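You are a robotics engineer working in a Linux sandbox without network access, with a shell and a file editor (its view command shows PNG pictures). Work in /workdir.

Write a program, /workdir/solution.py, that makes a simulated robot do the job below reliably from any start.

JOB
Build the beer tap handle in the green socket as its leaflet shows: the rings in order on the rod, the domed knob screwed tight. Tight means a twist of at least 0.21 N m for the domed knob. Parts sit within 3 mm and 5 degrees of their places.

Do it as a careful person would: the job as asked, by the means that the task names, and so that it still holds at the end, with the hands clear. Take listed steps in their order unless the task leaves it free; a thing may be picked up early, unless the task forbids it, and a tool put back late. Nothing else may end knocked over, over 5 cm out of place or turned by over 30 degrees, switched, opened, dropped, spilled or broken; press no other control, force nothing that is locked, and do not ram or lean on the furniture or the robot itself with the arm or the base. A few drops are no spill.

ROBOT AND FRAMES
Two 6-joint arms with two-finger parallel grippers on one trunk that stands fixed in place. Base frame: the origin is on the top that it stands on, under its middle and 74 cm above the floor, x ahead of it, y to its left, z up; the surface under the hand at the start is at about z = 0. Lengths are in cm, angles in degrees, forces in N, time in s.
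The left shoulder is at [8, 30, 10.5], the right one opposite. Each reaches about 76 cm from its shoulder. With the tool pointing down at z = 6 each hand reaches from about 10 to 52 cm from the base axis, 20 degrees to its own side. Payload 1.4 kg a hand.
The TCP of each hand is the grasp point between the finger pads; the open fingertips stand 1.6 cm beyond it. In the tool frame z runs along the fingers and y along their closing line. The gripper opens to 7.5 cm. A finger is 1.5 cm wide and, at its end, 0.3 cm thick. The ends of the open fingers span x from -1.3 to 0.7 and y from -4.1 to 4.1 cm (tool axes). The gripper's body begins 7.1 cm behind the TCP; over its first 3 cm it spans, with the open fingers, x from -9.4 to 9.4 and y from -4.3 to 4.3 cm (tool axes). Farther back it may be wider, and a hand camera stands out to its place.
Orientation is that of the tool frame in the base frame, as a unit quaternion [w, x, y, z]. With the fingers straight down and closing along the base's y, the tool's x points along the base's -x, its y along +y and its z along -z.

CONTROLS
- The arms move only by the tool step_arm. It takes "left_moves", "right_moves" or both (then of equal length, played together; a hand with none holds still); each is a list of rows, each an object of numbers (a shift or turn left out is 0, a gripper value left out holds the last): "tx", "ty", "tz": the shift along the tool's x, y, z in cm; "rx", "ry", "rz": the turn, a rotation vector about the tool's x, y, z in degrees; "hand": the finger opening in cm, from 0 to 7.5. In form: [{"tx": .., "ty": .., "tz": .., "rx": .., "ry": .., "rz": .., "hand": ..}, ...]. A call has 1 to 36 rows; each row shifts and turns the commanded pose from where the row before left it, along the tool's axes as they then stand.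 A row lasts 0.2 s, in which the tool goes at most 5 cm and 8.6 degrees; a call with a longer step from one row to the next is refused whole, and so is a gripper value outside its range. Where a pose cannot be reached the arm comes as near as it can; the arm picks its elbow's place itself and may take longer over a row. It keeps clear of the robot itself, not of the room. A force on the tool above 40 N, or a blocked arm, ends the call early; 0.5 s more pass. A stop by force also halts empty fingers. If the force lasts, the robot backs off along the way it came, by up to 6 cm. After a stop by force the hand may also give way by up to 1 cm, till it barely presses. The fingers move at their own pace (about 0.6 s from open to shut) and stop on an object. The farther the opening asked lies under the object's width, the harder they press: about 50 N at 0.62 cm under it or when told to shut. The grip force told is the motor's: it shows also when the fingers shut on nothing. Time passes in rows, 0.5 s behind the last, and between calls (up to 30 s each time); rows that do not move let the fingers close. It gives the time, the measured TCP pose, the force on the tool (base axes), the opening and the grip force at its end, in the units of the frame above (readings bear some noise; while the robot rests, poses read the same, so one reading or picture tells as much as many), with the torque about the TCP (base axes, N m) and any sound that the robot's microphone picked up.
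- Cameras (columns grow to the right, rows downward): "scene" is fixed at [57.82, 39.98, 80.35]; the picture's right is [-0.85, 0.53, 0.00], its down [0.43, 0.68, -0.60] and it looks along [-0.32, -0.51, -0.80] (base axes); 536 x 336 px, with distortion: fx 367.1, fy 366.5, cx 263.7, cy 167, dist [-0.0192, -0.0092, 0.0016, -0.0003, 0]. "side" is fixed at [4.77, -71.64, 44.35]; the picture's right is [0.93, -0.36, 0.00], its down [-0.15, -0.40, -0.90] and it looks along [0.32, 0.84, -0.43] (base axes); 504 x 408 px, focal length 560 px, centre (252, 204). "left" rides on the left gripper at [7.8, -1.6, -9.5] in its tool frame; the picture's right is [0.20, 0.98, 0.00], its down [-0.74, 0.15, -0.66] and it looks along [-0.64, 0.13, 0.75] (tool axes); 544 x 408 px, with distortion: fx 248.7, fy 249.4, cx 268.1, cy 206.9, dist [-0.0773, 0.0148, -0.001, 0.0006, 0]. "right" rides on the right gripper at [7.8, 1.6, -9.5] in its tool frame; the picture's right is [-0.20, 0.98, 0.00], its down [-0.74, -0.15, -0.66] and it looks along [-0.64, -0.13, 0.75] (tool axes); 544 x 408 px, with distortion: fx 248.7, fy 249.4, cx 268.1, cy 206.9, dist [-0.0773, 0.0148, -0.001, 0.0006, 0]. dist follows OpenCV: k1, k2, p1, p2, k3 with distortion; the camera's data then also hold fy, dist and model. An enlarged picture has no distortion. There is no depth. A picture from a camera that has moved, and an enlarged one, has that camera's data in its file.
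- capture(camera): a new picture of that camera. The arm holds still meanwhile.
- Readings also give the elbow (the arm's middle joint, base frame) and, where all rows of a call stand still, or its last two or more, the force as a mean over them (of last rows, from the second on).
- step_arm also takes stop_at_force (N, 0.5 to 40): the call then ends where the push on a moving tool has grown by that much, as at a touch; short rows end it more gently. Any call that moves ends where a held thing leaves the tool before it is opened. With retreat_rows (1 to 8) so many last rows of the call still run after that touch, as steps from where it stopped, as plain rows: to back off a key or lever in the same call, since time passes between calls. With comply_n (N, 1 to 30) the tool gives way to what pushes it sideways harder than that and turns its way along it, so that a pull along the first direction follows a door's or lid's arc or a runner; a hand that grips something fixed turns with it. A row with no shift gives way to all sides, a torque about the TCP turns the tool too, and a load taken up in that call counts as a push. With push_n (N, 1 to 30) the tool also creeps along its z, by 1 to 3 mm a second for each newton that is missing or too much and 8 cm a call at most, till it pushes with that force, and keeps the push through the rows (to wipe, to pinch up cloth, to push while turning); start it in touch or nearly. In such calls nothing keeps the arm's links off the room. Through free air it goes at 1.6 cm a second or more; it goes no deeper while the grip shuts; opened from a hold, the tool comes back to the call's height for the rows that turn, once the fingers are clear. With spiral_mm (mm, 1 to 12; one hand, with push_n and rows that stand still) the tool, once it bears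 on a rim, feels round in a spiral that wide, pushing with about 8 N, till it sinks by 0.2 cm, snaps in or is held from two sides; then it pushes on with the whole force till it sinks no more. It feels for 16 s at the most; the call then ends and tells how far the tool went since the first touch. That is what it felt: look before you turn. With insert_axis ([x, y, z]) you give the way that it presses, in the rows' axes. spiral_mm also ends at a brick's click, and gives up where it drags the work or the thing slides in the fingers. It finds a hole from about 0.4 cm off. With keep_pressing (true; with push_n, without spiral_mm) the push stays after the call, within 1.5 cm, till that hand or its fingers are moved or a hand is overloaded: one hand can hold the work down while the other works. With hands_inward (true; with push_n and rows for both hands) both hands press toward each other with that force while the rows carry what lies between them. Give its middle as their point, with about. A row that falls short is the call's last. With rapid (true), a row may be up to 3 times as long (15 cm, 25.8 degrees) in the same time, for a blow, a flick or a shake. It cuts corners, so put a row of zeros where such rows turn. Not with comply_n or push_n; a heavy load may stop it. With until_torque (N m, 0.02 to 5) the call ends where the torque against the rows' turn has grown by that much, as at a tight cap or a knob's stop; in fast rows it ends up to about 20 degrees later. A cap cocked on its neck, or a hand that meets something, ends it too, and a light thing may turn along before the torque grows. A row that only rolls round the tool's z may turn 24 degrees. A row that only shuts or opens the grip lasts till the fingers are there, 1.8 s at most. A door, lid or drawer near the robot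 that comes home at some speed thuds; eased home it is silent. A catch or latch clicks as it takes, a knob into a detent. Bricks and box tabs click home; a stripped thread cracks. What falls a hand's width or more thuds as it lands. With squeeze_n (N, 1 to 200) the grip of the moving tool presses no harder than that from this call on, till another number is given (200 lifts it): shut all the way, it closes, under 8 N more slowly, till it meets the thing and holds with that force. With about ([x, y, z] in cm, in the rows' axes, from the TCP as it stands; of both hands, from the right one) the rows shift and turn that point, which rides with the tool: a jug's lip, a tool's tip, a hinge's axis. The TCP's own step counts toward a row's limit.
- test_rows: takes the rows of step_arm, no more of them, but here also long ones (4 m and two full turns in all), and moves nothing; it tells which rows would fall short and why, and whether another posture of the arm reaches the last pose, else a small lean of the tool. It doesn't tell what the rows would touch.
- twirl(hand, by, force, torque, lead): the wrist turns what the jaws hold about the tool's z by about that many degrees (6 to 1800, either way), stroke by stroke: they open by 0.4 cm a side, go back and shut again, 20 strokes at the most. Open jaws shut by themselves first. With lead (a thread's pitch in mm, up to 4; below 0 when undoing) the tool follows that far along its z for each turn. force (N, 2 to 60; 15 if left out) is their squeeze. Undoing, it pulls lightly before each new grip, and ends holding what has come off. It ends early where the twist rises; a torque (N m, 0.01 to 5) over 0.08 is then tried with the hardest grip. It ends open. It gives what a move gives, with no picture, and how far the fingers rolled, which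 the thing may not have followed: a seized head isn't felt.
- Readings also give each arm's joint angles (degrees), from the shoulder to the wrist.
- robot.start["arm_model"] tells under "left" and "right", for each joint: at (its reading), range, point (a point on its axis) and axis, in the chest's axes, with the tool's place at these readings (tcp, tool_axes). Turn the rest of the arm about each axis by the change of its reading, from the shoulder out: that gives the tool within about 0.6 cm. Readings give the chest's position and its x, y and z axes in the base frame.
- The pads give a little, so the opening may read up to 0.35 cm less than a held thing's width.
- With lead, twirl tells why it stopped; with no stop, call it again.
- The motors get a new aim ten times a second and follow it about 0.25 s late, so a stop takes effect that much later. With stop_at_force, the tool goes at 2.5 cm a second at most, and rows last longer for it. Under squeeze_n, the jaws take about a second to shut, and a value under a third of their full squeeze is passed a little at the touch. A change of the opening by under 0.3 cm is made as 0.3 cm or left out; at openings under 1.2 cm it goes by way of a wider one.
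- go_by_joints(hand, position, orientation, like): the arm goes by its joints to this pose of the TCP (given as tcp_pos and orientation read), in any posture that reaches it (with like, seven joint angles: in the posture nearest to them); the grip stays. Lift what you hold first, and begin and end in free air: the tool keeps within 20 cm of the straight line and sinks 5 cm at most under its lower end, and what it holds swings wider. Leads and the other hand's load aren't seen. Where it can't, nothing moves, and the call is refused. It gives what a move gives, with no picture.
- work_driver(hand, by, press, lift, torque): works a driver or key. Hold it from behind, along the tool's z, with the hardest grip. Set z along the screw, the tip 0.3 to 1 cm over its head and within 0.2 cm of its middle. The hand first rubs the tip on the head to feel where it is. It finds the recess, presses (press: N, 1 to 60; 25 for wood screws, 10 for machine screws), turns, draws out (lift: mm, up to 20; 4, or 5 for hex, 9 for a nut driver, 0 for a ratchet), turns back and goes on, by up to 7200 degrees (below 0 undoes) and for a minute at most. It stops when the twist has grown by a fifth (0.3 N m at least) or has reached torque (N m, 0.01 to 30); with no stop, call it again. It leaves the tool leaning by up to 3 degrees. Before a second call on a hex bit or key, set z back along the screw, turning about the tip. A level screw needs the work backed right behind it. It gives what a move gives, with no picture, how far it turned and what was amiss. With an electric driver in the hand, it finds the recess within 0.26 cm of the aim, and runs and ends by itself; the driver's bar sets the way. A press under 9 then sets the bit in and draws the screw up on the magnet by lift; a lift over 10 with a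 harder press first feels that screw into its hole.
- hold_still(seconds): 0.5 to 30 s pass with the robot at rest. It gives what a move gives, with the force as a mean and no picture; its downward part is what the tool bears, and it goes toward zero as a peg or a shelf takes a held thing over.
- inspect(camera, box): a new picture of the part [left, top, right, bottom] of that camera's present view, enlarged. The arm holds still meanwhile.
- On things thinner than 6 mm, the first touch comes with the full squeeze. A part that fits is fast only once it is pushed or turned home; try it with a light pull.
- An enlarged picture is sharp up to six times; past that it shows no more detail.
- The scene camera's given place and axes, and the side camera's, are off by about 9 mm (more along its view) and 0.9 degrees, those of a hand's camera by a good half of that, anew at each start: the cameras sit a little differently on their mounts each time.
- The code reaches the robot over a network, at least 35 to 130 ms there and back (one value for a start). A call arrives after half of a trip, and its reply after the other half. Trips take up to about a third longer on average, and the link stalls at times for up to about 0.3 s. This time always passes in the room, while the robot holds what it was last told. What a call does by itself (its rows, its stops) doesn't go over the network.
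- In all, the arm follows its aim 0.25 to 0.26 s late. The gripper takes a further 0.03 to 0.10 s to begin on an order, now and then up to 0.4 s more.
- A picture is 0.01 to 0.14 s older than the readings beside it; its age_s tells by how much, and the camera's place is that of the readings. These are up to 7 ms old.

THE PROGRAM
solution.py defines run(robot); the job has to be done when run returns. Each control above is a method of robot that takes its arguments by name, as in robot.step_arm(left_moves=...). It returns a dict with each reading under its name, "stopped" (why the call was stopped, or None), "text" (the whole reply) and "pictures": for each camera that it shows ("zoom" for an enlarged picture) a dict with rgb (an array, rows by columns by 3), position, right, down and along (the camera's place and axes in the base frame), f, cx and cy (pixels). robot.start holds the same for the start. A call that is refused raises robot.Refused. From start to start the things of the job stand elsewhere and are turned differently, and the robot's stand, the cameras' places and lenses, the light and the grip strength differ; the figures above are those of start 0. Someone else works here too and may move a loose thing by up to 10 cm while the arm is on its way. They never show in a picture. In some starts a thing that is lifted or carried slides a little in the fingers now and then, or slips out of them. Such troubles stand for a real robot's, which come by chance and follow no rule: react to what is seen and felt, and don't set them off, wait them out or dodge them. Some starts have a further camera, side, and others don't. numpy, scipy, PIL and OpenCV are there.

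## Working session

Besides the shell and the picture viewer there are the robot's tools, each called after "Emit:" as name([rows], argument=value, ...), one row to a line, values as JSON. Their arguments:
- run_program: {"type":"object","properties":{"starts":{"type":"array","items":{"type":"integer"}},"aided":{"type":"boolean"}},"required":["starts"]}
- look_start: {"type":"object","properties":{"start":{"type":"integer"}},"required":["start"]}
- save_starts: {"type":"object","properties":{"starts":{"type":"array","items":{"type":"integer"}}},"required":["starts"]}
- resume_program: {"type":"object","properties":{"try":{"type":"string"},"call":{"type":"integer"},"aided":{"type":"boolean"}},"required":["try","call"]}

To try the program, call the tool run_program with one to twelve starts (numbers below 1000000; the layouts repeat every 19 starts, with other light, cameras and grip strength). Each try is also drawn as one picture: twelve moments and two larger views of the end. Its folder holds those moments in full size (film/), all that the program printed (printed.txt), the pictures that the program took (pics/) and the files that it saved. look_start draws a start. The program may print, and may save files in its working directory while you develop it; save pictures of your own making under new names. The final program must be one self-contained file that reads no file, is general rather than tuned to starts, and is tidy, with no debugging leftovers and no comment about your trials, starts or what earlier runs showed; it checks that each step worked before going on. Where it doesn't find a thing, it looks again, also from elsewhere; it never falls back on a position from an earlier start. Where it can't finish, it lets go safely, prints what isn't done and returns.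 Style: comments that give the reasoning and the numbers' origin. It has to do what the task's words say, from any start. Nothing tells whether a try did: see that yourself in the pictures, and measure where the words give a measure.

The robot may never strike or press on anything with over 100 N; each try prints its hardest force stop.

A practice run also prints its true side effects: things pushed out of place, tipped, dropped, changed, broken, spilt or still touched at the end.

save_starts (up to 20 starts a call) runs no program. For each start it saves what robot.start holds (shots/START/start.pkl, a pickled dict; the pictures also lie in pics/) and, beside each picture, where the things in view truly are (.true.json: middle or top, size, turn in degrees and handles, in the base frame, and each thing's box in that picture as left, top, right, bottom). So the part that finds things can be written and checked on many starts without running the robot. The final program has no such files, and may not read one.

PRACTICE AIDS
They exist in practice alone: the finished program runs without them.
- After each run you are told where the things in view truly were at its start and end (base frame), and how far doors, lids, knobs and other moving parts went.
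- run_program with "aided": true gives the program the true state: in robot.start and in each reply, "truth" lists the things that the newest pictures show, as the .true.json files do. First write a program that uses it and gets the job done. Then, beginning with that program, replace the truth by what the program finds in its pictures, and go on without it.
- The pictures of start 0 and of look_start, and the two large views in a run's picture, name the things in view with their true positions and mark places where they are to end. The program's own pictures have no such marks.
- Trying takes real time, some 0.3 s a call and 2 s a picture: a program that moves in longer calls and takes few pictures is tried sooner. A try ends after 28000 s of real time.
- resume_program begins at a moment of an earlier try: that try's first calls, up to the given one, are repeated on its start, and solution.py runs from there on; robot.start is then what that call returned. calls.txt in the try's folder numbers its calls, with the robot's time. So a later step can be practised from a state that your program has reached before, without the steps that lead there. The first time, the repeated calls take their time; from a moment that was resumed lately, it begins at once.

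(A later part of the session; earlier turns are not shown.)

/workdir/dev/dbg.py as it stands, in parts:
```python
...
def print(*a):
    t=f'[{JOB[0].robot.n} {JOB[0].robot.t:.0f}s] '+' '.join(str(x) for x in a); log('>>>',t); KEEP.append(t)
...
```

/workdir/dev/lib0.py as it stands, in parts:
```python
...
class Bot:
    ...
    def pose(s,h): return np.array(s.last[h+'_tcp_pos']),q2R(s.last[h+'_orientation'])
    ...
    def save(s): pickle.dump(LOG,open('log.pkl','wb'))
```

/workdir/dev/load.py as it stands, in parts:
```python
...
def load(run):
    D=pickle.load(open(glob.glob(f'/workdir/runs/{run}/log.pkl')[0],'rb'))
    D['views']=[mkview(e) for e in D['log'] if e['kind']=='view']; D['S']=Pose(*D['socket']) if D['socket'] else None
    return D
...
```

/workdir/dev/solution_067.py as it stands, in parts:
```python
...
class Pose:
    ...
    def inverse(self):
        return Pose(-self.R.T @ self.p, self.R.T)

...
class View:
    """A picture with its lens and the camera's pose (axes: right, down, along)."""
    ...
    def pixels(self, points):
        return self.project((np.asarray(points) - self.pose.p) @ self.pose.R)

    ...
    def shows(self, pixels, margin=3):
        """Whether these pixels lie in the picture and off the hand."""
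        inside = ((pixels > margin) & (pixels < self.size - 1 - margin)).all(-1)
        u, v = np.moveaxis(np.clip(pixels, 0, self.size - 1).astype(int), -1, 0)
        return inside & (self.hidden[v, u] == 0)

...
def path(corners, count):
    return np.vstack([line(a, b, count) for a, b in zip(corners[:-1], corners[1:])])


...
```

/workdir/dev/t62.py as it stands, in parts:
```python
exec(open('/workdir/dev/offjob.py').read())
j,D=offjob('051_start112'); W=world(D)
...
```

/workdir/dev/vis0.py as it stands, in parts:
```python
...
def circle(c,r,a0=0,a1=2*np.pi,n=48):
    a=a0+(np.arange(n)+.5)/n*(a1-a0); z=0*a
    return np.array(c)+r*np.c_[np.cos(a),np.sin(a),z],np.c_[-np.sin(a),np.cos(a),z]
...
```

Emit:
run_program(starts=[133,134,135,136,137,138,139,140,142,148])

```text
start 133: the program ran to its end; ended at 827 s after 685 calls; force stops 0; side effects: none; picture: runs/067_start133/film.png
truly, at the start (base frame, cm): core rod middle [43.0, -17.0, 8.6], turned -70.0 degrees; brown foot ring middle [47.5, 15.1, 1.1], turned -168.0 degrees; pale ring middle [30.0, -23.8, 0.8], turned 115.0 degrees; red cone ring middle [34.4, -16.8, 1.2], turned 39.0 degrees; black ring middle [37.5, 13.4, 0.8], turned 108.0 degrees; label barrel middle [45.2, 6.8, 1.5], turned 135.0 degrees; oak shoulder ring middle [33.5, 5.3, 0.8], turned -136.0 degrees; domed knob middle [46.0, 20.6, 1.6], turned -18.0 degrees; wide green sleeve middle [41.5, 29.0, 3.8], turned 90.0 degrees; red sleeve middle [34.5, 38.0, 3.8], turned 90.0 degrees; black thumb nut middle [37.5, 51.0, 12.5], turned -90.0 degrees; clamp washer middle [37.5, 51.0, 10.7], turned 90.0 degrees; worn sleeve middle [37.5, 51.0, 6.2], turned 90.0 degrees; pale slat middle [21.9, -40.6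, 2.3], turned 0.0 degrees; handle peg middle [39.0, -53.3, 3.2], turned -90.0 degrees; pale slat middle [21.9, -44.8, 2.3], turned 0.0 degrees
truly, at the end (base frame, cm): core rod middle [37.5, -5.0, 9.2], turned -33.0 degrees; brown foot ring middle [37.5, -4.9, 5.1], turned 85.0 degrees; pale ring middle [37.5, -5.0, 7.0], turned 40.0 degrees; red cone ring middle [37.5, -5.0, 9.0], turned -44.0 degrees; black ring middle [37.5, -4.9, 10.9], turned -8.0 degrees; label barrel middle [37.5, -5.0, 13.2], turned 51.0 degrees; oak shoulder ring middle [37.5, -5.0, 15.5], turned 40.0 degrees; domed knob middle [37.5, -5.0, 17.9], turned -60.0 degrees; red sleeve middle [34.5, 38.0, 3.8], turned 90.0 degrees; black thumb nut middle [37.5, 51.0, 12.5], turned -90.0 degrees; pale slat middle [21.9, -40.6, 2.3], turned 0.0 degrees; clamp washer middle [37.5, 51.0, 10.7], turned 90.0 degrees; pale slat middle [21.9, -44.8, 2.3], turned 0.0 degrees; pale slat middle [21.9, -49.0, 2.3], turned 0.0 degrees; rubber core middle [37.5, 51.0, 6.2], turned 90.0 degrees; worn sleeve middle [37.5, 51.0, 6.2], turned 90.0 degrees
The knob is tight: 0.40 N m, where 0.21 are asked.
The tap handle is built.

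start 134: the program ran to its end; ended at 1109 s after 1318 calls; force stops 0; side effects: none; picture: runs/067_start134/film.png
truly, at the start (base frame, cm): core rod middle [43.1, -26.9, 8.6], turned -73.0 degrees; brown foot ring middle [37.0, -30.6, 1.1], turned -145.0 degrees; pale ring middle [28.6, -11.9, 0.8], turned -118.0 degrees; red cone ring middle [45.9, -11.4, 1.2], turned 82.0 degrees; black ring middle [27.8, -22.2, 0.8], turned 97.0 degrees; label barrel middle [40.5, 2.3, 1.5], turned 58.0 degrees; oak shoulder ring middle [27.1, -36.6, 0.8], turned -72.0 degrees; domed knob middle [36.7, 10.0, 1.6], turned -129.0 degrees; red sleeve middle [34.5, 28.0, 3.8], turned 90.0 degrees; black thumb nut middle [37.5, 41.0, 12.5], turned -90.0 degrees; clamp washer middle [37.5, 41.0, 10.7], turned 90.0 degrees; worn sleeve middle [37.5, 41.0, 6.2], turned 90.0 degrees; wide green sleeve middle [41.5, 19.0, 3.8], turned 90.0 degrees; leaflet middle [61.9, 41.0, 13.3], turned -90.0 degrees; leaflet middle [62.4, -16.5, 13.3], turned -92.0 degrees; pale slat middle [21.9, -50.6, 2.3], turned 0.0 degrees
truly, at the end (base frame, cm): core rod middle [37.5, -15.0, 9.2], turned -30.0 degrees; brown foot ring middle [37.5, -15.0, 5.1], turned -149.0 degrees; pale ring middle [37.5, -15.0, 7.0], turned -87.0 degrees; red cone ring middle [37.5, -15.0, 9.0], turned 113.0 degrees; black ring middle [37.5, -15.0, 10.9], turned 114.0 degrees; label barrel middle [37.5, -15.0, 13.2], turned 38.0 degrees; oak shoulder ring middle [19.6, -43.1, 0.8], turned -66.0 degrees; domed knob middle [36.7, 10.0, 1.6], turned -129.0 degrees; black thumb nut middle [37.5, 41.0, 12.5], turned -90.0 degrees; clamp washer middle [37.5, 41.0, 10.7], turned 90.0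 degrees; worn sleeve middle [37.5, 41.0, 6.2], turned 90.0 degrees; red sleeve middle [34.5, 28.0, 3.8], turned 90.0 degrees; pale slat middle [21.9, -50.6, 2.3], turned 0.0 degrees; pale slat middle [21.9, -54.8, 2.3], turned 0.0 degrees; wide green sleeve middle [41.5, 19.0, 3.8], turned 90.0 degrees; pale slat middle [21.9, -59.0, 2.3], turned 0.0 degrees
Trouble with the oak shoulder ring: the right arm stopped short: stopped in row 5 (right hand): the held thing left the tool; the commanded pose is now the measured one.
Trouble with the oak shoulder ring: the oak shoulder ring was not found.
Trouble with the oak shoulder ring: the oak shoulder ring was not found.
Trouble with the oak shoulder ring: the oak shoulder ring was not found.
Trouble with the oak shoulder ring: the oak shoulder ring was not found.
Trouble with the oak shoulder ring: the oak shoulder ring was not found.
Giving up: the oak shoulder ring did not get to its place in 6 tries. Not done: oak shoulder ring, domed knob.

start 135: the program ran to its end; ended at 737 s after 588 calls; force stops 0; side effects: none; picture: runs/067_start135/film.png
truly, at the start (base frame, cm): core rod middle [38.0, -22.0, 8.6], turned -70.0 degrees; brown foot ring middle [20.4, -12.1, 1.1], turned 127.0 degrees; pale ring middle [28.6, -25.6, 0.8], turned 122.0 degrees; red cone ring middle [35.9, 11.0, 1.2], turned 153.0 degrees; black ring middle [20.7, -20.1, 0.8], turned 113.0 degrees; label barrel middle [41.9, -6.7, 1.5], turned -32.0 degrees; oak shoulder ring middle [18.9, 1.1, 0.8], turned -123.0 degrees; domed knob middle [31.2, 3.0, 1.6], turned -37.0 degrees; wide green sleeve middle [36.5, 24.0, 3.8], turned 90.0 degrees; red sleeve middle [29.5, 33.0, 3.8], turned 90.0 degrees;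 black thumb nut middle [32.5, 46.0, 12.5], turned -90.0 degrees; clamp washer middle [32.5, 46.0, 10.7], turned 90.0 degrees; worn sleeve middle [32.5, 46.0, 6.2], turned 90.0 degrees; leaflet middle [56.9, 46.0, 13.3], turned -90.0 degrees; pale slat middle [16.9, -45.5, 2.3], turned 0.0 degrees; handle peg middle [34.0, -58.3, 3.2], turned -90.0 degrees
truly, at the end (base frame, cm): core rod middle [32.5, -10.0, 9.2], turned -33.0 degrees; brown foot ring middle [32.5, -10.0, 5.1], turned 119.0 degrees; pale ring middle [32.5, -10.0, 7.0], turned 156.0 degrees; red cone ring middle [32.5, -10.0, 9.0], turned 133.0 degrees; black ring middle [32.5, -10.0, 10.9], turned 143.0 degrees; label barrel middle [32.5, -10.0, 13.2], turned 3.0 degrees; oak shoulder ring middle [32.5, -10.0, 15.5], turned -162.0 degrees; domed knob middle [32.5, -10.0, 17.9], turned -57.0 degrees; black thumb nut middle [32.5, 46.0, 12.5], turned -90.0 degrees; clamp washer middle [32.5, 46.0, 10.7], turned 90.0 degrees; red sleeve middle [29.5, 33.0, 3.8], turned 90.0 degrees; worn sleeve middle [32.5, 46.0, 6.2], turned 90.0 degrees; pale slat middle [16.9, -45.5, 2.3], turned 0.0 degrees; wide green sleeve middle [36.5, 24.0, 3.8], turned 90.0 degrees; pale slat middle [16.9, -49.8, 2.3], turned 0.0 degrees; pale slat middle [16.9, -54.0, 2.3], turned 0.0 degrees
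The knob is tight: 0.36 N m, where 0.21 are asked.
The tap handle is built.

start 136: the program ran to its end; ended at 750 s after 620 calls; force stops 0; side effects: none; picture: runs/067_start136/film.png
truly, at the start (base frame, cm): core rod middle [43.6, -28.4, 8.6], turned -72.0 degrees; brown foot ring middle [36.5, 10.4, 1.1], turned 117.0 degrees; pale ring middle [48.1, -27.7, 0.8], turned 58.0 degrees; red cone ring middle [23.7, -15.5, 1.2], turned -166.0 degrees; black ring middle [27.8, -30.9, 0.8], turned -57.0 degrees; label barrel middle [30.5, -20.0, 1.5], turned 6.0 degrees; oak shoulder ring middle [40.3, -40.8, 0.8], turned 4.0 degrees; domed knob middle [47.8, -14.3, 1.6], turned -174.0 degrees; red sleeve middle [34.5, 28.0, 3.8], turned 90.0 degrees; black thumb nut middle [37.5, 41.0, 12.5], turned -90.0 degrees; clamp washer middle [37.5, 41.0, 10.7], turned 90.0 degrees; worn sleeve middle [37.5, 41.0, 6.2], turned 90.0 degrees; wide green sleeve middle [41.5, 19.0, 3.8], turned 90.0 degrees; leaflet middle [61.9, 41.0, 13.3], turned -90.0 degrees; pale slat middle [21.9, -50.6, 2.3], turned 0.0 degrees; leaflet middle [62.9, -6.6, 13.3], turned -89.0 degrees
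truly, at the end (base frame, cm): core rod middle [37.5, -15.0, 9.2], turned -33.0 degrees; brown foot ring middle [37.5, -15.0, 5.1], turned 73.0 degrees; pale ring middle [37.5, -14.9, 7.0], turned 84.0 degrees; red cone ring middle [37.5, -15.0, 9.0], turned -167.0 degrees; black ring middle [37.5, -15.0, 10.9], turned -18.0 degrees; label barrel middle [37.5, -14.9, 13.2], turned -5.0 degrees; oak shoulder ring middle [37.4, -15.0, 15.5], turned 39.0 degrees; domed knob middle [37.5, -15.0, 17.9], turned 144.0 degrees; pale slat middle [21.9, -50.6, 2.3], turned 0.0 degrees; pale slat middle [21.9, -54.8, 2.3], turned 0.0 degrees; pale slat middle [21.9, -59.0, 2.3], turned 0.0 degrees; wide green sleeve middle [41.5, 19.0, 3.8], turned 90.0 degrees; pale slat middle [21.9, -63.2, 2.3], turned 0.0 degrees; handle peg middle [39.0, -63.3, 3.2], turned -90.0 degrees; red slat middle [21.9, -67.4, 2.3], turned 0.0 degrees; handle peg middle [39.0, -68.8, 3.2], turned -90.0 degrees
The knob is tight: 0.41 N m, where 0.21 are asked.
The tap handle is built.

start 137: the program ran to its end; ended at 682 s after 552 calls; force stops 0; side effects: none; picture: runs/067_start137/film.png
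truly, at the start (base frame, cm): core rod middle [33.0, -22.0, 8.6], turned -70.0 degrees; brown foot ring middle [17.2, -3.1, 1.1], turned 104.0 degrees; pale ring middle [19.0, -9.9, 0.8], turned -135.0 degrees; red cone ring middle [22.3, 4.7, 1.2], turned 149.0 degrees; black ring middle [32.7, 3.7, 0.8], turned -31.0 degrees; label barrel middle [36.1, -14.0, 1.5], turned 113.0 degrees; oak shoulder ring middle [27.2, -28.9, 0.8], turned -64.0 degrees; domed knob middle [19.0, 14.4, 1.6], turned -26.0 degrees; wide green sleeve middle [31.5, 24.0, 3.8], turned 90.0 degrees; red sleeve middle [24.5, 33.0, 3.8], turned 90.0 degrees; black thumb nut middle [27.5, 46.0, 12.5], turned -90.0 degrees; clamp washer middle [27.5, 46.0, 10.7], turned 90.0 degrees; leaflet middle [51.9, 46.0, 13.3], turned -90.0 degrees; worn sleeve middle [27.5, 46.0, 6.2], turned 90.0 degrees; leaflet middle [52.1, -11.0, 13.3], turned -89.0 degrees; pale slat middle [11.9, -45.6, 2.3], turned 0.0 degrees
truly, at the end (base frame, cm): core rod middle [27.5, -10.0, 9.2], turned -33.0 degrees; brown foot ring middle [27.5, -10.0, 5.1], turned 76.0 degrees; pale ring middle [27.4, -10.0, 7.0], turned -103.0 degrees; red cone ring middle [27.5, -10.0, 9.0], turned 119.0 degrees; black ring middle [27.5, -10.0, 10.9], turned -47.0 degrees; label barrel middle [27.5, -10.0, 13.2], turned -162.0 degrees; oak shoulder ring middle [27.4, -10.0, 15.5], turned -72.0 degrees; domed knob middle [27.5, -10.0, 17.9], turned -57.0 degrees; black thumb nut middle [27.5, 46.0, 12.5], turned -90.0 degrees; clamp washer middle [27.5, 46.0, 10.7], turned 90.0 degrees; red sleeve middle [24.5, 33.0, 3.8], turned 90.0 degrees; worn sleeve middle [27.5, 46.0, 6.2], turned 90.0 degrees; wide green sleeve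 middle [31.5, 24.0, 3.8], turned 90.0 degrees; pale slat middle [11.9, -45.6, 2.3], turned 0.0 degrees; pale slat middle [11.9, -49.8, 2.3], turned 0.0 degrees; handle peg middle [29.0, -58.3, 3.2], turned -90.0 degrees
The knob is tight: 0.41 N m, where 0.21 are asked.
The tap handle is built.

start 138: the program ran to its end; ended at 793 s after 664 calls; force stops 0; side effects: none; picture: runs/067_start138/film.png
truly, at the start (base frame, cm): core rod middle [42.7, -26.9, 8.6], turned -75.0 degrees; brown foot ring middle [14.1, -23.7, 1.1], turned -120.0 degrees; pale ring middle [39.8, -34.9, 0.8], turned 119.0 degrees; red cone ring middle [47.6, -2.6, 1.2], turned 55.0 degrees; black ring middle [22.0, -20.2, 0.8], turned -109.0 degrees; label barrel middle [32.0, 0.5, 1.5], turned 171.0 degrees; oak shoulder ring middle [48.3, -29.1, 0.8], turned -97.0 degrees; domed knob middle [47.3, -17.3, 1.6], turned -35.0 degrees; red sleeve middle [34.5, 28.0, 3.8], turned 90.0 degrees; black thumb nut middle [37.5, 41.0, 12.5], turned -90.0 degrees; clamp washer middle [37.5, 41.0, 10.7], turned 90.0 degrees; worn sleeve middle [37.5, 41.0, 6.2], turned 90.0 degrees; wide green sleeve middle [41.5, 19.0, 3.8], turned 90.0 degrees; leaflet middle [61.9, 41.0, 13.3], turned -90.0 degrees; leaflet middle [62.4, -17.5, 13.3], turned -90.0 degrees; pale slat middle [21.9, -50.6, 2.3], turned 0.0 degrees
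truly, at the end (base frame, cm): core rod middle [37.5, -15.0, 9.2], turned -33.0 degrees; brown foot ring middle [37.5, -15.0, 5.1], turned -67.0 degrees; pale ring middle [37.5, -15.0, 7.0], turned 157.0 degrees; red cone ring middle [37.5, -15.0, 9.0], turned 63.0 degrees; black ring middle [37.5, -15.0, 10.9], turned -93.0 degrees; label barrel middle [37.5, -15.0, 13.2], turned 141.0 degrees; oak shoulder ring middle [37.5, -15.0, 15.5], turned -60.0 degrees; domed knob middle [37.5, -15.0, 17.9], turned -66.0 degrees; black thumb nut middle [37.5, 41.0, 12.5], turned -90.0 degrees; clamp washer middle [37.5, 41.0, 10.7], turned 90.0 degrees; worn sleeve middle [37.5, 41.0, 6.2], turned 90.0 degrees; red sleeve middle [34.5, 28.0, 3.8], turned 90.0 degrees; pale slat middle [21.9, -50.6, 2.3], turned 0.0 degrees; pale slat middle [21.9, -54.8, 2.3], turned 0.0 degrees; wide green sleeve middle [41.5, 19.0, 3.8], turned 90.0 degrees; pale slat middle [21.9, -59.0, 2.3], turned 0.0 degrees
The knob is tight: 0.39 N m, where 0.21 are asked.
The tap handle is built.

start 139: the program ran to its end; ended at 735 s after 595 calls; force stops 0; side effects: none; picture: runs/067_start139/film.png
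truly, at the start (base frame, cm): core rod middle [38.0, -22.0, 8.6], turned -70.0 degrees; brown foot ring middle [26.1, 5.8, 1.1], turned -169.0 degrees; pale ring middle [26.7, -28.9, 0.8], turned -130.0 degrees; red cone ring middle [40.0, 6.0, 1.2], turned -96.0 degrees; black ring middle [13.8, -23.0, 0.8], turned -142.0 degrees; label barrel middle [26.6, 13.2, 1.5], turned -22.0 degrees; oak shoulder ring middle [38.8, -3.6, 0.8], turned -115.0 degrees; domed knob middle [18.1, -10.3, 1.6], turned 63.0 degrees; wide green sleeve middle [36.5, 24.0, 3.8], turned 90.0 degrees; red sleeve middle [29.5, 33.0, 3.8], turned 90.0 degrees; black thumb nut middle [32.5, 46.0, 12.5], turned -90.0 degrees; clamp washer middle [32.5, 46.0, 10.7], turned 90.0 degrees; worn sleeve middle [32.5, 46.0, 6.2], turned 90.0 degrees; leaflet middle [57.3, -14.2, 13.3], turned -88.0 degrees; leaflet middle [56.9, 46.0, 13.3], turned -90.0 degrees; pale slat middle [16.9, -45.5, 2.3], turned 0.0 degrees
truly, at the end (base frame, cm): core rod middle [32.5, -10.0, 9.2], turned -33.0 degrees; brown foot ring middle [32.5, -10.0, 5.1], turned 164.0 degrees; pale ring middle [32.5, -10.0, 7.0], turned -76.0 degrees; red cone ring middle [32.5, -10.0, 9.0], turned -111.0 degrees; black ring middle [32.5, -10.0, 10.9], turned -22.0 degrees; label barrel middle [32.4, -10.0, 13.2], turned -54.0 degrees; oak shoulder ring middle [32.4, -10.0, 15.5], turned -107.0 degrees; domed knob middle [32.5, -10.0, 17.9], turned 49.0 degrees; black thumb nut middle [32.5, 46.0, 12.5], turned -90.0 degrees; clamp washer middle [32.5, 46.0, 10.7], turned 90.0 degrees; red sleeve middle [29.5, 33.0, 3.8], turned 90.0 degrees; worn sleeve middle [32.5, 46.0, 6.2], turned 90.0 degrees; pale slat middle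 [16.9, -45.5, 2.3], turned 0.0 degrees; pale slat middle [16.9, -49.8, 2.3], turned 0.0 degrees; wide green sleeve middle [36.5, 24.0, 3.8], turned 90.0 degrees; pale slat middle [16.9, -54.0, 2.3], turned 0.0 degrees
The knob is tight: 0.35 N m, where 0.21 are asked.
The tap handle is built.

start 140: the program ran to its end; ended at 793 s after 679 calls; force stops 0; side effects: none; picture: runs/067_start140/film.png
truly, at the start (base frame, cm): core rod middle [33.0, -27.0, 8.6], turned -70.0 degrees; brown foot ring middle [37.2, -20.9, 1.1], turned -54.0 degrees; pale ring middle [15.4, -16.3, 0.8], turned -11.0 degrees; red cone ring middle [26.8, -1.0, 1.2], turned -152.0 degrees; black ring middle [36.6, -13.7, 0.8], turned 67.0 degrees; label barrel middle [29.3, -37.4, 1.5], turned -164.0 degrees; oak shoulder ring middle [16.6, -9.4, 0.8], turned 98.0 degrees; domed knob middle [24.8, 11.5, 1.6], turned -158.0 degrees; wide green sleeve middle [31.5, 19.0, 3.8], turned 90.0 degrees; leaflet middle [51.9, 41.0, 13.3], turned -90.0 degrees; black thumb nut middle [27.5, 41.0, 12.5], turned -90.0 degrees; clamp washer middle [27.5, 41.0, 10.7], turned 90.0 degrees; red sleeve middle [24.5, 28.0, 3.8], turned 90.0 degrees; worn sleeve middle [27.5, 41.0, 6.2], turned 90.0 degrees; leaflet middle [52.4, -16.0, 13.3], turned -88.0 degrees; pale slat middle [11.9, -50.6, 2.3], turned 0.0 degrees
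truly, at the end (base frame, cm): core rod middle [27.5, -15.0, 9.2], turned -33.0 degrees; brown foot ring middle [27.5, -15.0, 5.1], turned -64.0 degrees; pale ring middle [27.5, -15.0, 7.0], turned -75.0 degrees; red cone ring middle [27.5, -15.0, 9.0], turned -173.0 degrees; black ring middle [27.5, -15.0, 10.9], turned 115.0 degrees; label barrel middle [27.5, -15.0, 13.2], turned -116.0 degrees; oak shoulder ring middle [27.5, -15.0, 15.5], turned 81.0 degrees; domed knob middle [27.5, -15.0, 17.9], turned 174.0 degrees; black thumb nut middle [27.5, 41.0, 12.5], turned -90.0 degrees; clamp washer middle [27.5, 41.0, 10.7], turned 90.0 degrees; worn sleeve middle [27.5, 41.0, 6.2], turned 90.0 degrees; red sleeve middle [24.5, 28.0, 3.8], turned 90.0 degrees; wide green sleeve middle [31.5, 19.0, 3.8], turned 90.0 degrees; pale slat middle [11.9, -50.6, 2.3], turned 0.0 degrees; pale slat middle [11.9, -54.8, 2.3], turned 0.0 degrees; handle peg middle [29.0, -63.3, 3.2], turned -90.0 degrees
The knob is tight: 0.40 N m, where 0.21 are asked.
The tap handle is built.

start 142: the program ran to its end; ended at 764 s after 633 calls; force stops 0; side effects: none; picture: runs/067_start142/film.png
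truly, at the start (base frame, cm): core rod middle [43.1, -32.5, 8.6], turned -73.0 degrees; brown foot ring middle [41.3, 0.5, 1.1], turned 164.0 degrees; pale ring middle [25.7, -10.6, 0.8], turned -23.0 degrees; red cone ring middle [47.0, -16.4, 1.2], turned 137.0 degrees; black ring middle [36.0, -10.3, 0.8], turned 143.0 degrees; label barrel middle [31.5, 8.9, 1.5], turned -112.0 degrees; oak shoulder ring middle [46.6, -24.7, 0.8], turned 102.0 degrees; domed knob middle [42.8, -5.2, 1.6], turned -148.0 degrees; black thumb nut middle [37.5, 36.0, 12.5], turned -90.0 degrees; clamp washer middle [37.5, 36.0, 10.7], turned 90.0 degrees; worn sleeve middle [37.5, 36.0, 6.2], turned 90.0 degrees; red sleeve middle [34.5, 23.0, 3.8], turned 90.0 degrees; wide green sleeve middle [41.5, 14.0, 3.8], turned 90.0 degrees; leaflet middle [61.9, 36.0, 13.3], turned -90.0 degrees; leaflet middle [61.9, -20.0, 13.3], turned -90.0 degrees; pale slat middle [21.9, -55.6, 2.3], turned 0.0 degrees
truly, at the end (base frame, cm): core rod middle [37.5, -20.0, 9.2], turned -33.0 degrees; brown foot ring middle [37.5, -20.0, 5.1], turned 83.0 degrees; pale ring middle [37.5, -20.0, 7.0], turned -54.0 degrees; red cone ring middle [37.5, -20.0, 9.0], turned 150.0 degrees; black ring middle [37.5, -20.0, 10.9], turned 78.0 degrees; label barrel middle [37.5, -20.0, 13.2], turned -150.0 degrees; oak shoulder ring middle [37.6, -20.0, 15.5], turned 89.0 degrees; domed knob middle [37.5, -20.0, 17.9], turned -173.0 degrees; black thumb nut middle [37.5, 36.0, 12.5], turned -90.0 degrees; clamp washer middle [37.5, 36.0, 10.7], turned 90.0 degrees; worn sleeve middle [37.5, 36.0, 6.2], turned 90.0 degrees; red sleeve middle [34.5, 23.0, 3.8], turned 90.0 degrees; pale slat middle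 [21.9, -55.6, 2.3], turned 0.0 degrees; pale slat middle [21.9, -59.8, 2.3], turned 0.0 degrees; pale slat middle [21.9, -64.0, 2.3], turned 0.0 degrees; wide green sleeve middle [41.5, 14.0, 3.8], turned 90.0 degrees
The knob is tight: 0.43 N m, where 0.21 are asked.
The tap handle is built.

start 148: the program ran to its end; ended at 878 s after 706 calls; force stops 0; side effects: none; picture: runs/067_start148/film.png
truly, at the start (base frame, cm): core rod middle [43.0, -32.1, 8.6], turned -72.0 degrees; brown foot ring middle [32.1, -4.8, 1.1], turned 115.0 degrees; pale ring middle [48.1, -25.3, 0.8], turned -103.0 degrees; red cone ring middle [40.2, 0.8, 1.2], turned 52.0 degrees; black ring middle [44.4, -9.0, 0.8], turned 143.0 degrees; label barrel middle [22.3, -26.1, 1.5], turned 43.0 degrees; oak shoulder ring middle [27.7, -38.0, 0.8], turned -174.0 degrees; domed knob middle [48.4, 10.1, 1.6], turned -78.0 degrees; black thumb nut middle [37.5, 36.0, 12.5], turned -90.0 degrees; clamp washer middle [37.5, 36.0, 10.7], turned 90.0 degrees; worn sleeve middle [37.5, 36.0, 6.2], turned 90.0 degrees; red sleeve middle [34.5, 23.0, 3.8], turned 90.0 degrees; wide green sleeve middle [41.5, 14.0, 3.8], turned 90.0 degrees; leaflet middle [61.9, 36.0, 13.3], turned -90.0 degrees; leaflet middle [62.1, -21.3, 13.3], turned -88.0 degrees; pale slat middle [21.9, -55.6, 2.3], turned 0.0 degrees
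truly, at the end (base frame, cm): core rod middle [37.5, -20.0, 9.2], turned -33.0 degrees; brown foot ring middle [37.5, -20.0, 5.1], turned 81.0 degrees; pale ring middle [37.4, -20.0, 7.0], turned -110.0 degrees; red cone ring middle [37.5, -20.0, 9.0], turned 24.0 degrees; black ring middle [37.5, -20.0, 10.9], turned 127.0 degrees; label barrel middle [37.5, -20.0, 13.2], turned 73.0 degrees; oak shoulder ring middle [37.4, -20.0, 15.5], turned -147.0 degrees; domed knob middle [37.5, -20.0, 17.9], turned -75.0 degrees; black thumb nut middle [37.5, 36.0, 12.5], turned -90.0 degrees; clamp washer middle [37.5, 36.0, 10.7], turned 90.0 degrees; worn sleeve middle [37.5, 36.0, 6.2], turned 90.0 degrees; red sleeve middle [34.5, 23.0, 3.8], turned 90.0 degrees; pale slat middle [21.9, -55.6, 2.3], turned 0.0 degrees; pale slat middle [21.9, -59.8, 2.3], turned 0.0 degrees; pale slat middle [21.9, -64.0, 2.3], turned 0.0 degrees; leaflet middle [61.9, 36.0, 13.3], turned -90.0 degrees
Trouble with the domed knob: the domed knob does not go onto the rod.
The knob is tight: 0.38 N m, where 0.21 are asked.
The tap handle is built.
```

```bash
cd /workdir && md5sum solution.py && cp solution.py dev/solution_067.py && rm -rf dev/src_067 && cp -r src dev/src_067 && ls runs/067_start134/film && ls runs/067_start134/pics | grep -c png && grep -n -v -E "step_arm|test_rows" runs/067_start134/calls.txt | awk '$2>280 && $2<420 {printf "%s:%s%s ", $1,$2,substr($4,1,1)}'; echo; ls runs/067_start134/pics | grep png | awk -F_ '$1>300 && $1<480' | tr '\n' ' '
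```

```text
fd2c2ecdef0d287f3630b140983b8708  solution.py
00_0s.png
01_33s.png
02_80s.png
03_117s.png
04_167s.png
05_259s.png
06_358s.png
07_575s.png
08_677s.png
09_794s.png
10_993s.png
11_1109s.png
722
332:332:283.6i 336:336:288.9i 345:345:297.4i 348:348:301.1i 370:370:320.0i 374:374:324.4i 386:386:336.4i 396:396:346.8i 399:399:353.1i 402:402:357.9c 403:403:358.0i 404:404:358.1i 405:405:358.2i 406:406:358.3i 407:407:358.4i 408:408:358.5i 411:411:366.1c 412:412:366.1i 413:413:366.2i 414:414:366.3i 415:415:366.4i 416:416:366.5i 417:417:366.6i 420:420:373.4c 421:421:373.5i 422:422:373.6i 423:423:373.7i 424:424:373.8i 425:425:373.9i 426:426:373.9i 427:427:374.1i 430:430:379.6c 431:431:379.7i 432:432:379.8i 433:433:379.9i 434:434:380.0i 435:435:380.1i 436:436:380.2i 437:437:380.3i 438:438:380.4i 441:441:386.0c 442:442:386.1i 443:443:386.2i 446:446:391.6c 447:447:391.7i 448:448:391.8i 449:449:391.9i 450:450:392.0i 453:453:397.4c 454:454:397.5i 455:455:397.6i 456:456:397.7i 457:457:397.8i 460:460:404.6c 461:461:404.7i 462:462:404.8i 463:463:404.9i 464:464:405.0i 465:465:405.1i 466:466:405.1i 467:467:405.3i 470:470:408.7c 471:471:408.8i 472:472:408.8i 473:473:408.9i 474:474:409.0i 475:475:409.1i 476:476:409.2i 479:479:417.1c 480:480:417.2i 
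325_zoom.png 329_zoom.png 339_zoom.png 342_zoom.png 367_zoom.png 372_zoom.png 381_zoom.png 384_zoom.png 407_zoom.png 412_zoom.png 424_zoom.png 435_zoom.png 438_zoom.png 442_right.png 443_zoom.png 444_zoom.png 445_zoom.png 446_zoom.png 447_zoom.png 448_zoom.png 451_right.png 452_zoom.png 453_zoom.png 454_zoom.png 455_zoom.png 456_zoom.png 457_zoom.png 460_right.png 461_zoom.png 462_zoom.png 463_zoom.png 464_zoom.png 465_zoom.png 466_zoom.png 467_zoom.png 471_right.png 472_zoom.png 473_zoom.png 474_zoom.png 475_zoom.png 476_zoom.png 477_zoom.png 478_zoom.png 479_zoom.png 
```

View /workdir/runs/067_start134/film.png

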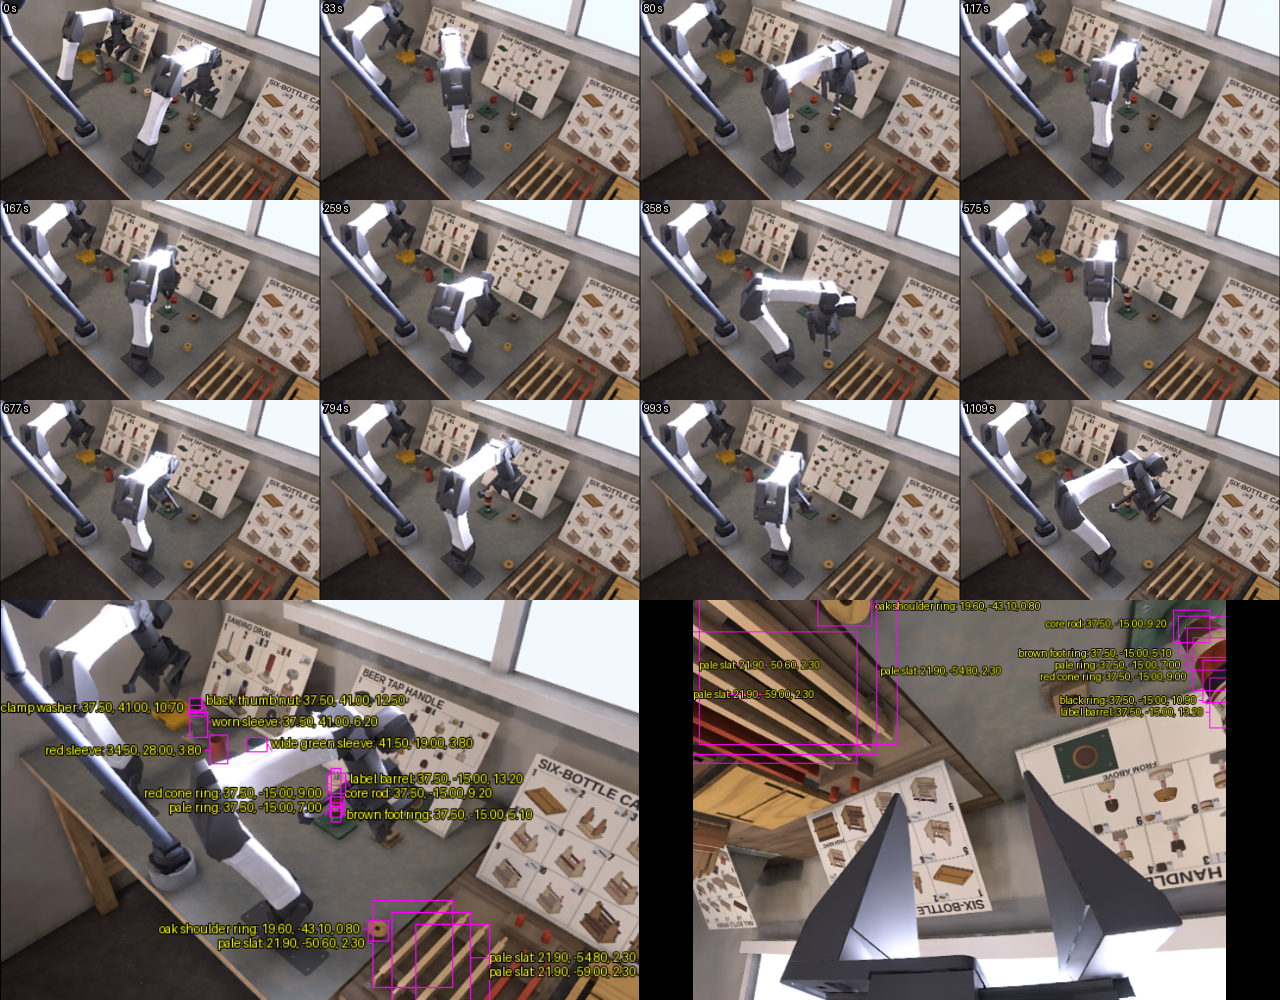

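```bash
cd /workdir && sed -n 372,402p runs/067_start134/calls.txt | awk '{printf "%s:%s%s ", $1,$2,substr($4,1,1)}'; echo; grep -n "^CELLS" -B3 -A3 src/*.py; sed -n 11,62p src/e_room.py; python3 - <<'E'
import json,sys,glob,os,numpy as np,cv2
from PIL import Image
sys.path.insert(0,'/workdir/dev')
from solution_067 import *
ring=np.array([[19.6,-43.1,0.8]]); tiles=[]; n_in=0; wide=0
for f in sorted(glob.glob('runs/067_start134/pics/*.json'),key=lambda f:int(os.path.basename(f).split('_')[0])):
    n=int(os.path.basename(f).split('_')[0])
    if n<412 or 'scene' in f: continue
    d=json.load(open(f)); d['rgb']=np.array(Image.open(f[:-4]+'png').convert('RGB')); v=View(d); u=v.pixels(ring)
    inside=v.shows(u,5)[0] and v.pose.inverse()(ring)[0,2]>0
    wide+='zoom' not in f
    if inside or n<=438:
        n_in+=1; im=d['rgb'].copy(); cv2.circle(im,tuple(int(x) for x in np.clip(u[0],-999,999)),25,(0,255,0),1); cv2.putText(im,os.path.basename(f)[:-5],(5,25),0,1,(255,255,0),2); tiles.append(cv2.resize(im,(320,240),interpolation=cv2.INTER_AREA))
print(n_in,'of',wide,'wide')
tiles=(tiles+[tiles[0]*0]*24)[:24]
Image.fromarray(np.vstack([np.hstack(tiles[i:i+6]) for i in range(0,24,6)])).save('/tmp/m134.png')
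E
```

```text
372:321.2t 373:324.4s 374:324.4i 375:325.8s 376:326.5s 377:327.3s 378:328.0s 379:329.0s 380:329.8s 381:330.5s 382:331.3s 383:332.0s 384:334.8s 385:336.3s 386:336.4i 387:336.5t 388:338.1s 389:339.1s 390:339.8s 391:341.4s 392:342.1s 393:343.5s 394:343.6t 395:346.7s 396:346.8i 397:346.9t 398:353.0s 399:353.1i 400:353.5t 401:357.9s 402:357.9c 
src/f_find.py-2-
src/f_find.py-3-# ---------------------------------------------------------------- finding things
src/f_find.py-4-
src/f_find.py:5:CELLS = grid(np.arange(7, 56, 2.0), np.arange(-48, 42, 2.0), [1.0])      # the table within the arms' reach
src/f_find.py-6-
src/f_find.py-7-
src/f_find.py-8-class Finder:
class TopView:
    """A picture redrawn as a map of a level plane, each place's colour taken against its surroundings."""
    CELL = 0.25
    XS, YS = np.arange(2, 66, CELL), np.arange(-56, 56, CELL)          # a little more than the hands reach

    def __init__(self, view, z, surroundings):
        self.points = grid(self.XS, self.YS, [z]).reshape(len(self.XS), len(self.YS), 3)
        pixels = view.pixels(self.points)
        self.range = np.linalg.norm(self.points - view.pose.p, axis=2)
        self.shown = view.shows(pixels)
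        colour = view.sample(pixels)
        nearest = ndimage.distance_transform_edt(~self.shown[::2, ::2], return_distances=False, return_indices=True)
        coarse = np.uint8(90 * (colour[::2, ::2][tuple(nearest)] - 2.9))       # the median filter needs bytes
        table = cv2.resize(cv2.medianBlur(coarse, 2 * surroundings + 1), self.shown.shape[::-1]) / 90 + 2.9
        self.shade = shade(colour - table)

    def blobs(self, mask, least, most):
        """The points of each patch of mask whose area lies between least and most."""
        labels, count = ndimage.label(ndimage.binary_opening(mask & self.shown))
        areas = np.bincount(labels.ravel()) * self.CELL ** 2
        return [self.points[labels == i] for i in range(1, count + 1) if least < areas[i] < most]

    def spots(self, apart):
        """Places that stand out from the table while the circle at this distance round them does not; best first."""
        contrast = np.float32(np.linalg.norm(self.shade * [1, 1.4, 1.6], axis=2) * self.shown)

        def mean(low, high):
            radius = np.hypot(*np.ogrid[-24:25, -24:25]) * self.CELL
            ring = np.float32((radius >= low) & (radius < high))
            part = cv2.filter2D(np.float32(self.shown), -1, ring / ring.sum())
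            return cv2.filter2D(contrast, -1, ring / ring.sum()) / np.maximum(part, 0.01), part

        (inner, inner_shown), (outer, outer_shown) = mean(0, apart - 2.3), mean(apart - 0.5, apart + 0.5)
        score = (inner - 1.5 * outer) * (inner_shown > 0.9) * (outer_shown > 0.4) * (self.range < 50)
        peaks = (score == ndimage.maximum_filter(score, 15)) & (score > 0.1)
        return self.points[peaks][np.argsort(-score[peaks])]


def new_bars(views, earlier, centre):
    """Middles and directions of bars as long as the rod that the views show and the earlier ones don't; best first."""
    def seen(pictures, points):
        return map(np.array, zip(*[view.bars(points) for view in pictures]))

    def agreement(pictures, points, directions, spare):
        normals, clear, shown = seen(pictures, points)
        votes = np.sort(clear * np.exp(-((normals * directions).sum(-1) / 0.15) ** 2), 0)
        return votes[:-spare].sum(0) / (shown.sum(0) + 1.5)

    def support(points, directions):     # any two pictures agree on some line, so the two best votes do not count
        gain = agreement(views, points, directions, 2) - agreement(earlier, points, directions, 1)
        return gain - 5 * (points[..., 2] < -0.5)

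103 of 100 wide
```

View /tmp/m134.png

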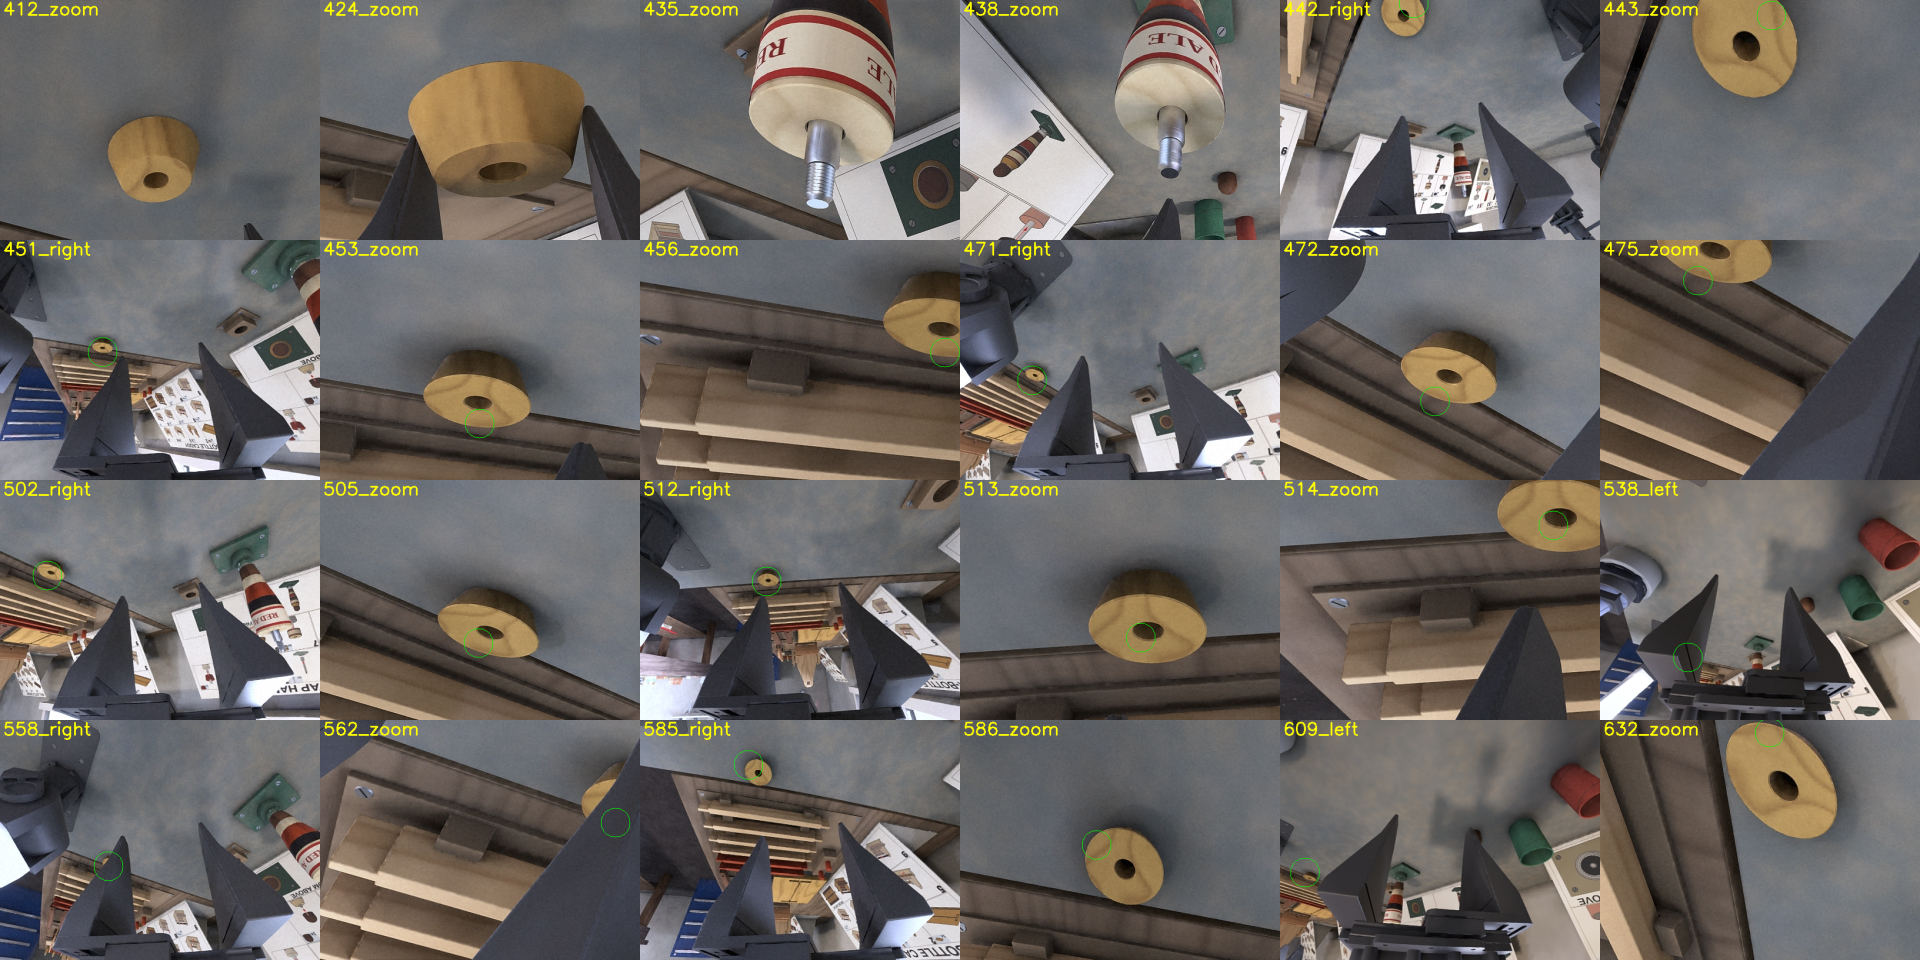

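```bash
cd /workdir && ls -d runs/*_start* | wc -l; grep -l "left the tool\|not seen in the fingers" runs/*/printed.txt | while read f; do d=$(dirname $f); echo "$(basename $d): $(grep -h "left the tool\|not seen in the fingers" $f | sed -E 's/.*Trouble with the ([a-z ]+): .*(row [0-9]+|not seen).*/\1 \2/' | tr '\n' ';' | cut -c1-110) => $(grep -h -E 'is built|Giving up' $f | cut -c1-70)"; done; echo; grep -l "is built" runs/*/printed.txt | wc -l; ls dev
```

```text
174
011_start7: <run_path>.Trouble: the right arm stopped short: stopped in row 3 (right hand): the held thing left the tool;  => 
012_start2:  (0, 200, 0.2, 0.2) pre w5.41 ff0.1 Fz-0.2 [ 0.45 -1.06] t 0 dz 0.26 | grip w3.42 ff54.7 Fz2.4 [ 0.41 -1.34] t => 
015_start7:     raise Trouble(f"the {kind.name} is not seen in the fingers");<run_path>.Trouble: the domed knob is not see => 
016_start7: the right arm stopped short: stopped in row 4 (right hand): the held thing left the tool; the commanded pose i => 
020_start22: oak shoulder ring row 4; => [560 696s] The tap handle is built. cpu 12
025_start60: oak shoulder ring row 3;oak shoulder ring row 4;oak shoulder ring row 4; => [676 897s] The tap handle is built. cpu 25
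028_start77: oak shoulder ring not seen; => [532 740s] The tap handle is built. cpu 16
028_start78: label barrel not seen; => [679 801s] The tap handle is built. cpu 26
028_start80: oak shoulder ring not seen;oak shoulder ring not seen;oak shoulder ring not seen;oak shoulder ring not seen;oa => [493 569s] Giving up: the oak shoulder ring did not get to its place i
028_start83: oak shoulder ring not seen; => [585 785s] The tap handle is built. cpu 18
028_start88: oak shoulder ring not seen; => [639 857s] The tap handle is built. cpu 24
028_start89: oak shoulder ring not seen; => [659 817s] The tap handle is built. cpu 20
028_start90: oak shoulder ring not seen; => [644 882s] The tap handle is built. cpu 20
030_start77: oak shoulder ring row 5; => [589 791s] The tap handle is built. cpu 12
030_start96: oak shoulder ring row 5; => [606 756s] The tap handle is built. cpu 14
032_start103: core rod row 9; => [215 317s] Giving up: the core rod did not get to its place in 6 tries
032_start106: oak shoulder ring row 5; => [627 818s] The tap handle is built. cpu 22
048_start100: domed knob not seen;domed knob not seen; => [943 984s] Giving up: the domed knob did not get to its place in 6 tri
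050_start116: oak shoulder ring row 4; => The tap handle is built.
057_start112: [177 169s] staging trouble (8.3, 1.5) the oak shoulder ring is not seen in the fingers;[265 273s]    trouble t => [739 832s] The tap handle is built. cpu 56
057_start118: [188 210s]    trouble the right arm stopped short: stopped in row 4 (right hand): the held thing left the tool => [696 752s] The tap handle is built. cpu 39
058_start112: [190 188s] staging trouble (10.3, 0.5) the left arm stopped short: stopped in row 19 (left hand): the held thi => [273 297s] The tap handle is built. cpu 23
058_start118: [325 328s] staging trouble (8.5, -3) the right arm stopped short: stopped in row 5 (right hand): the held thin => [564 611s] The tap handle is built. cpu 31
059_start129: oak shoulder ring row 4; => The tap handle is built.
067_start134: oak shoulder ring row 5; => Giving up: the oak shoulder ring did not get to its place in 6 tries. 

95
D.pkl
call
cam0.py
collect.py
core1.py
cycles
dbg.py
ed.py
exp1.py
exp10.py
exp11.py
exp12.py
exp13.py
exp14.py
exp15.py
exp16.py
exp17.py
exp18.py
exp19.py
exp2.py
exp20.py
exp21.py
exp3.py
exp4.py
exp5.py
exp6.py
exp7.py
exp8.py
exp9.py
exp_far.py
exp_lag.py
exp_reach.py
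kin.py
lib0.py
load.py
m1.py
m2.py
m3.py
offjob.py
pre.py
res.py
seed
set_fo.pkl
set_in.pkl
set_si.pkl
sheet.py
show.py
solution_050.py
solution_059.py
solution_067.py
src_030
src_032
src_048
src_049
src_059
src_067
src_old
stats.py
t1.py
t10.py
t11.py
t12.py
t13.py
t14.py
t15.py
t16.py
t17.py
t18.py
t19.py
t2.py
t20.py
t21.py
t22.py
t23.py
t24.py
t25.py
t3.py
t30.py
t31.py
t32.py
t33.py
t34.py
t35.py
t3b.py
t4.py
t40.py
t41.py
t42.py
t43.py
t44.py
t45.py
t46.py
t47.py
t48.py
t49.py
t5.py
t50.py
t51.py
t52.py
t53.py
t54.py
t55.py
t56.py
t57.py
t58.py
t59.py
t6.py
t60.py
t61.py
t62.py
t7.py
t8.py
t9.py
vis0.py
w.sh
which
```

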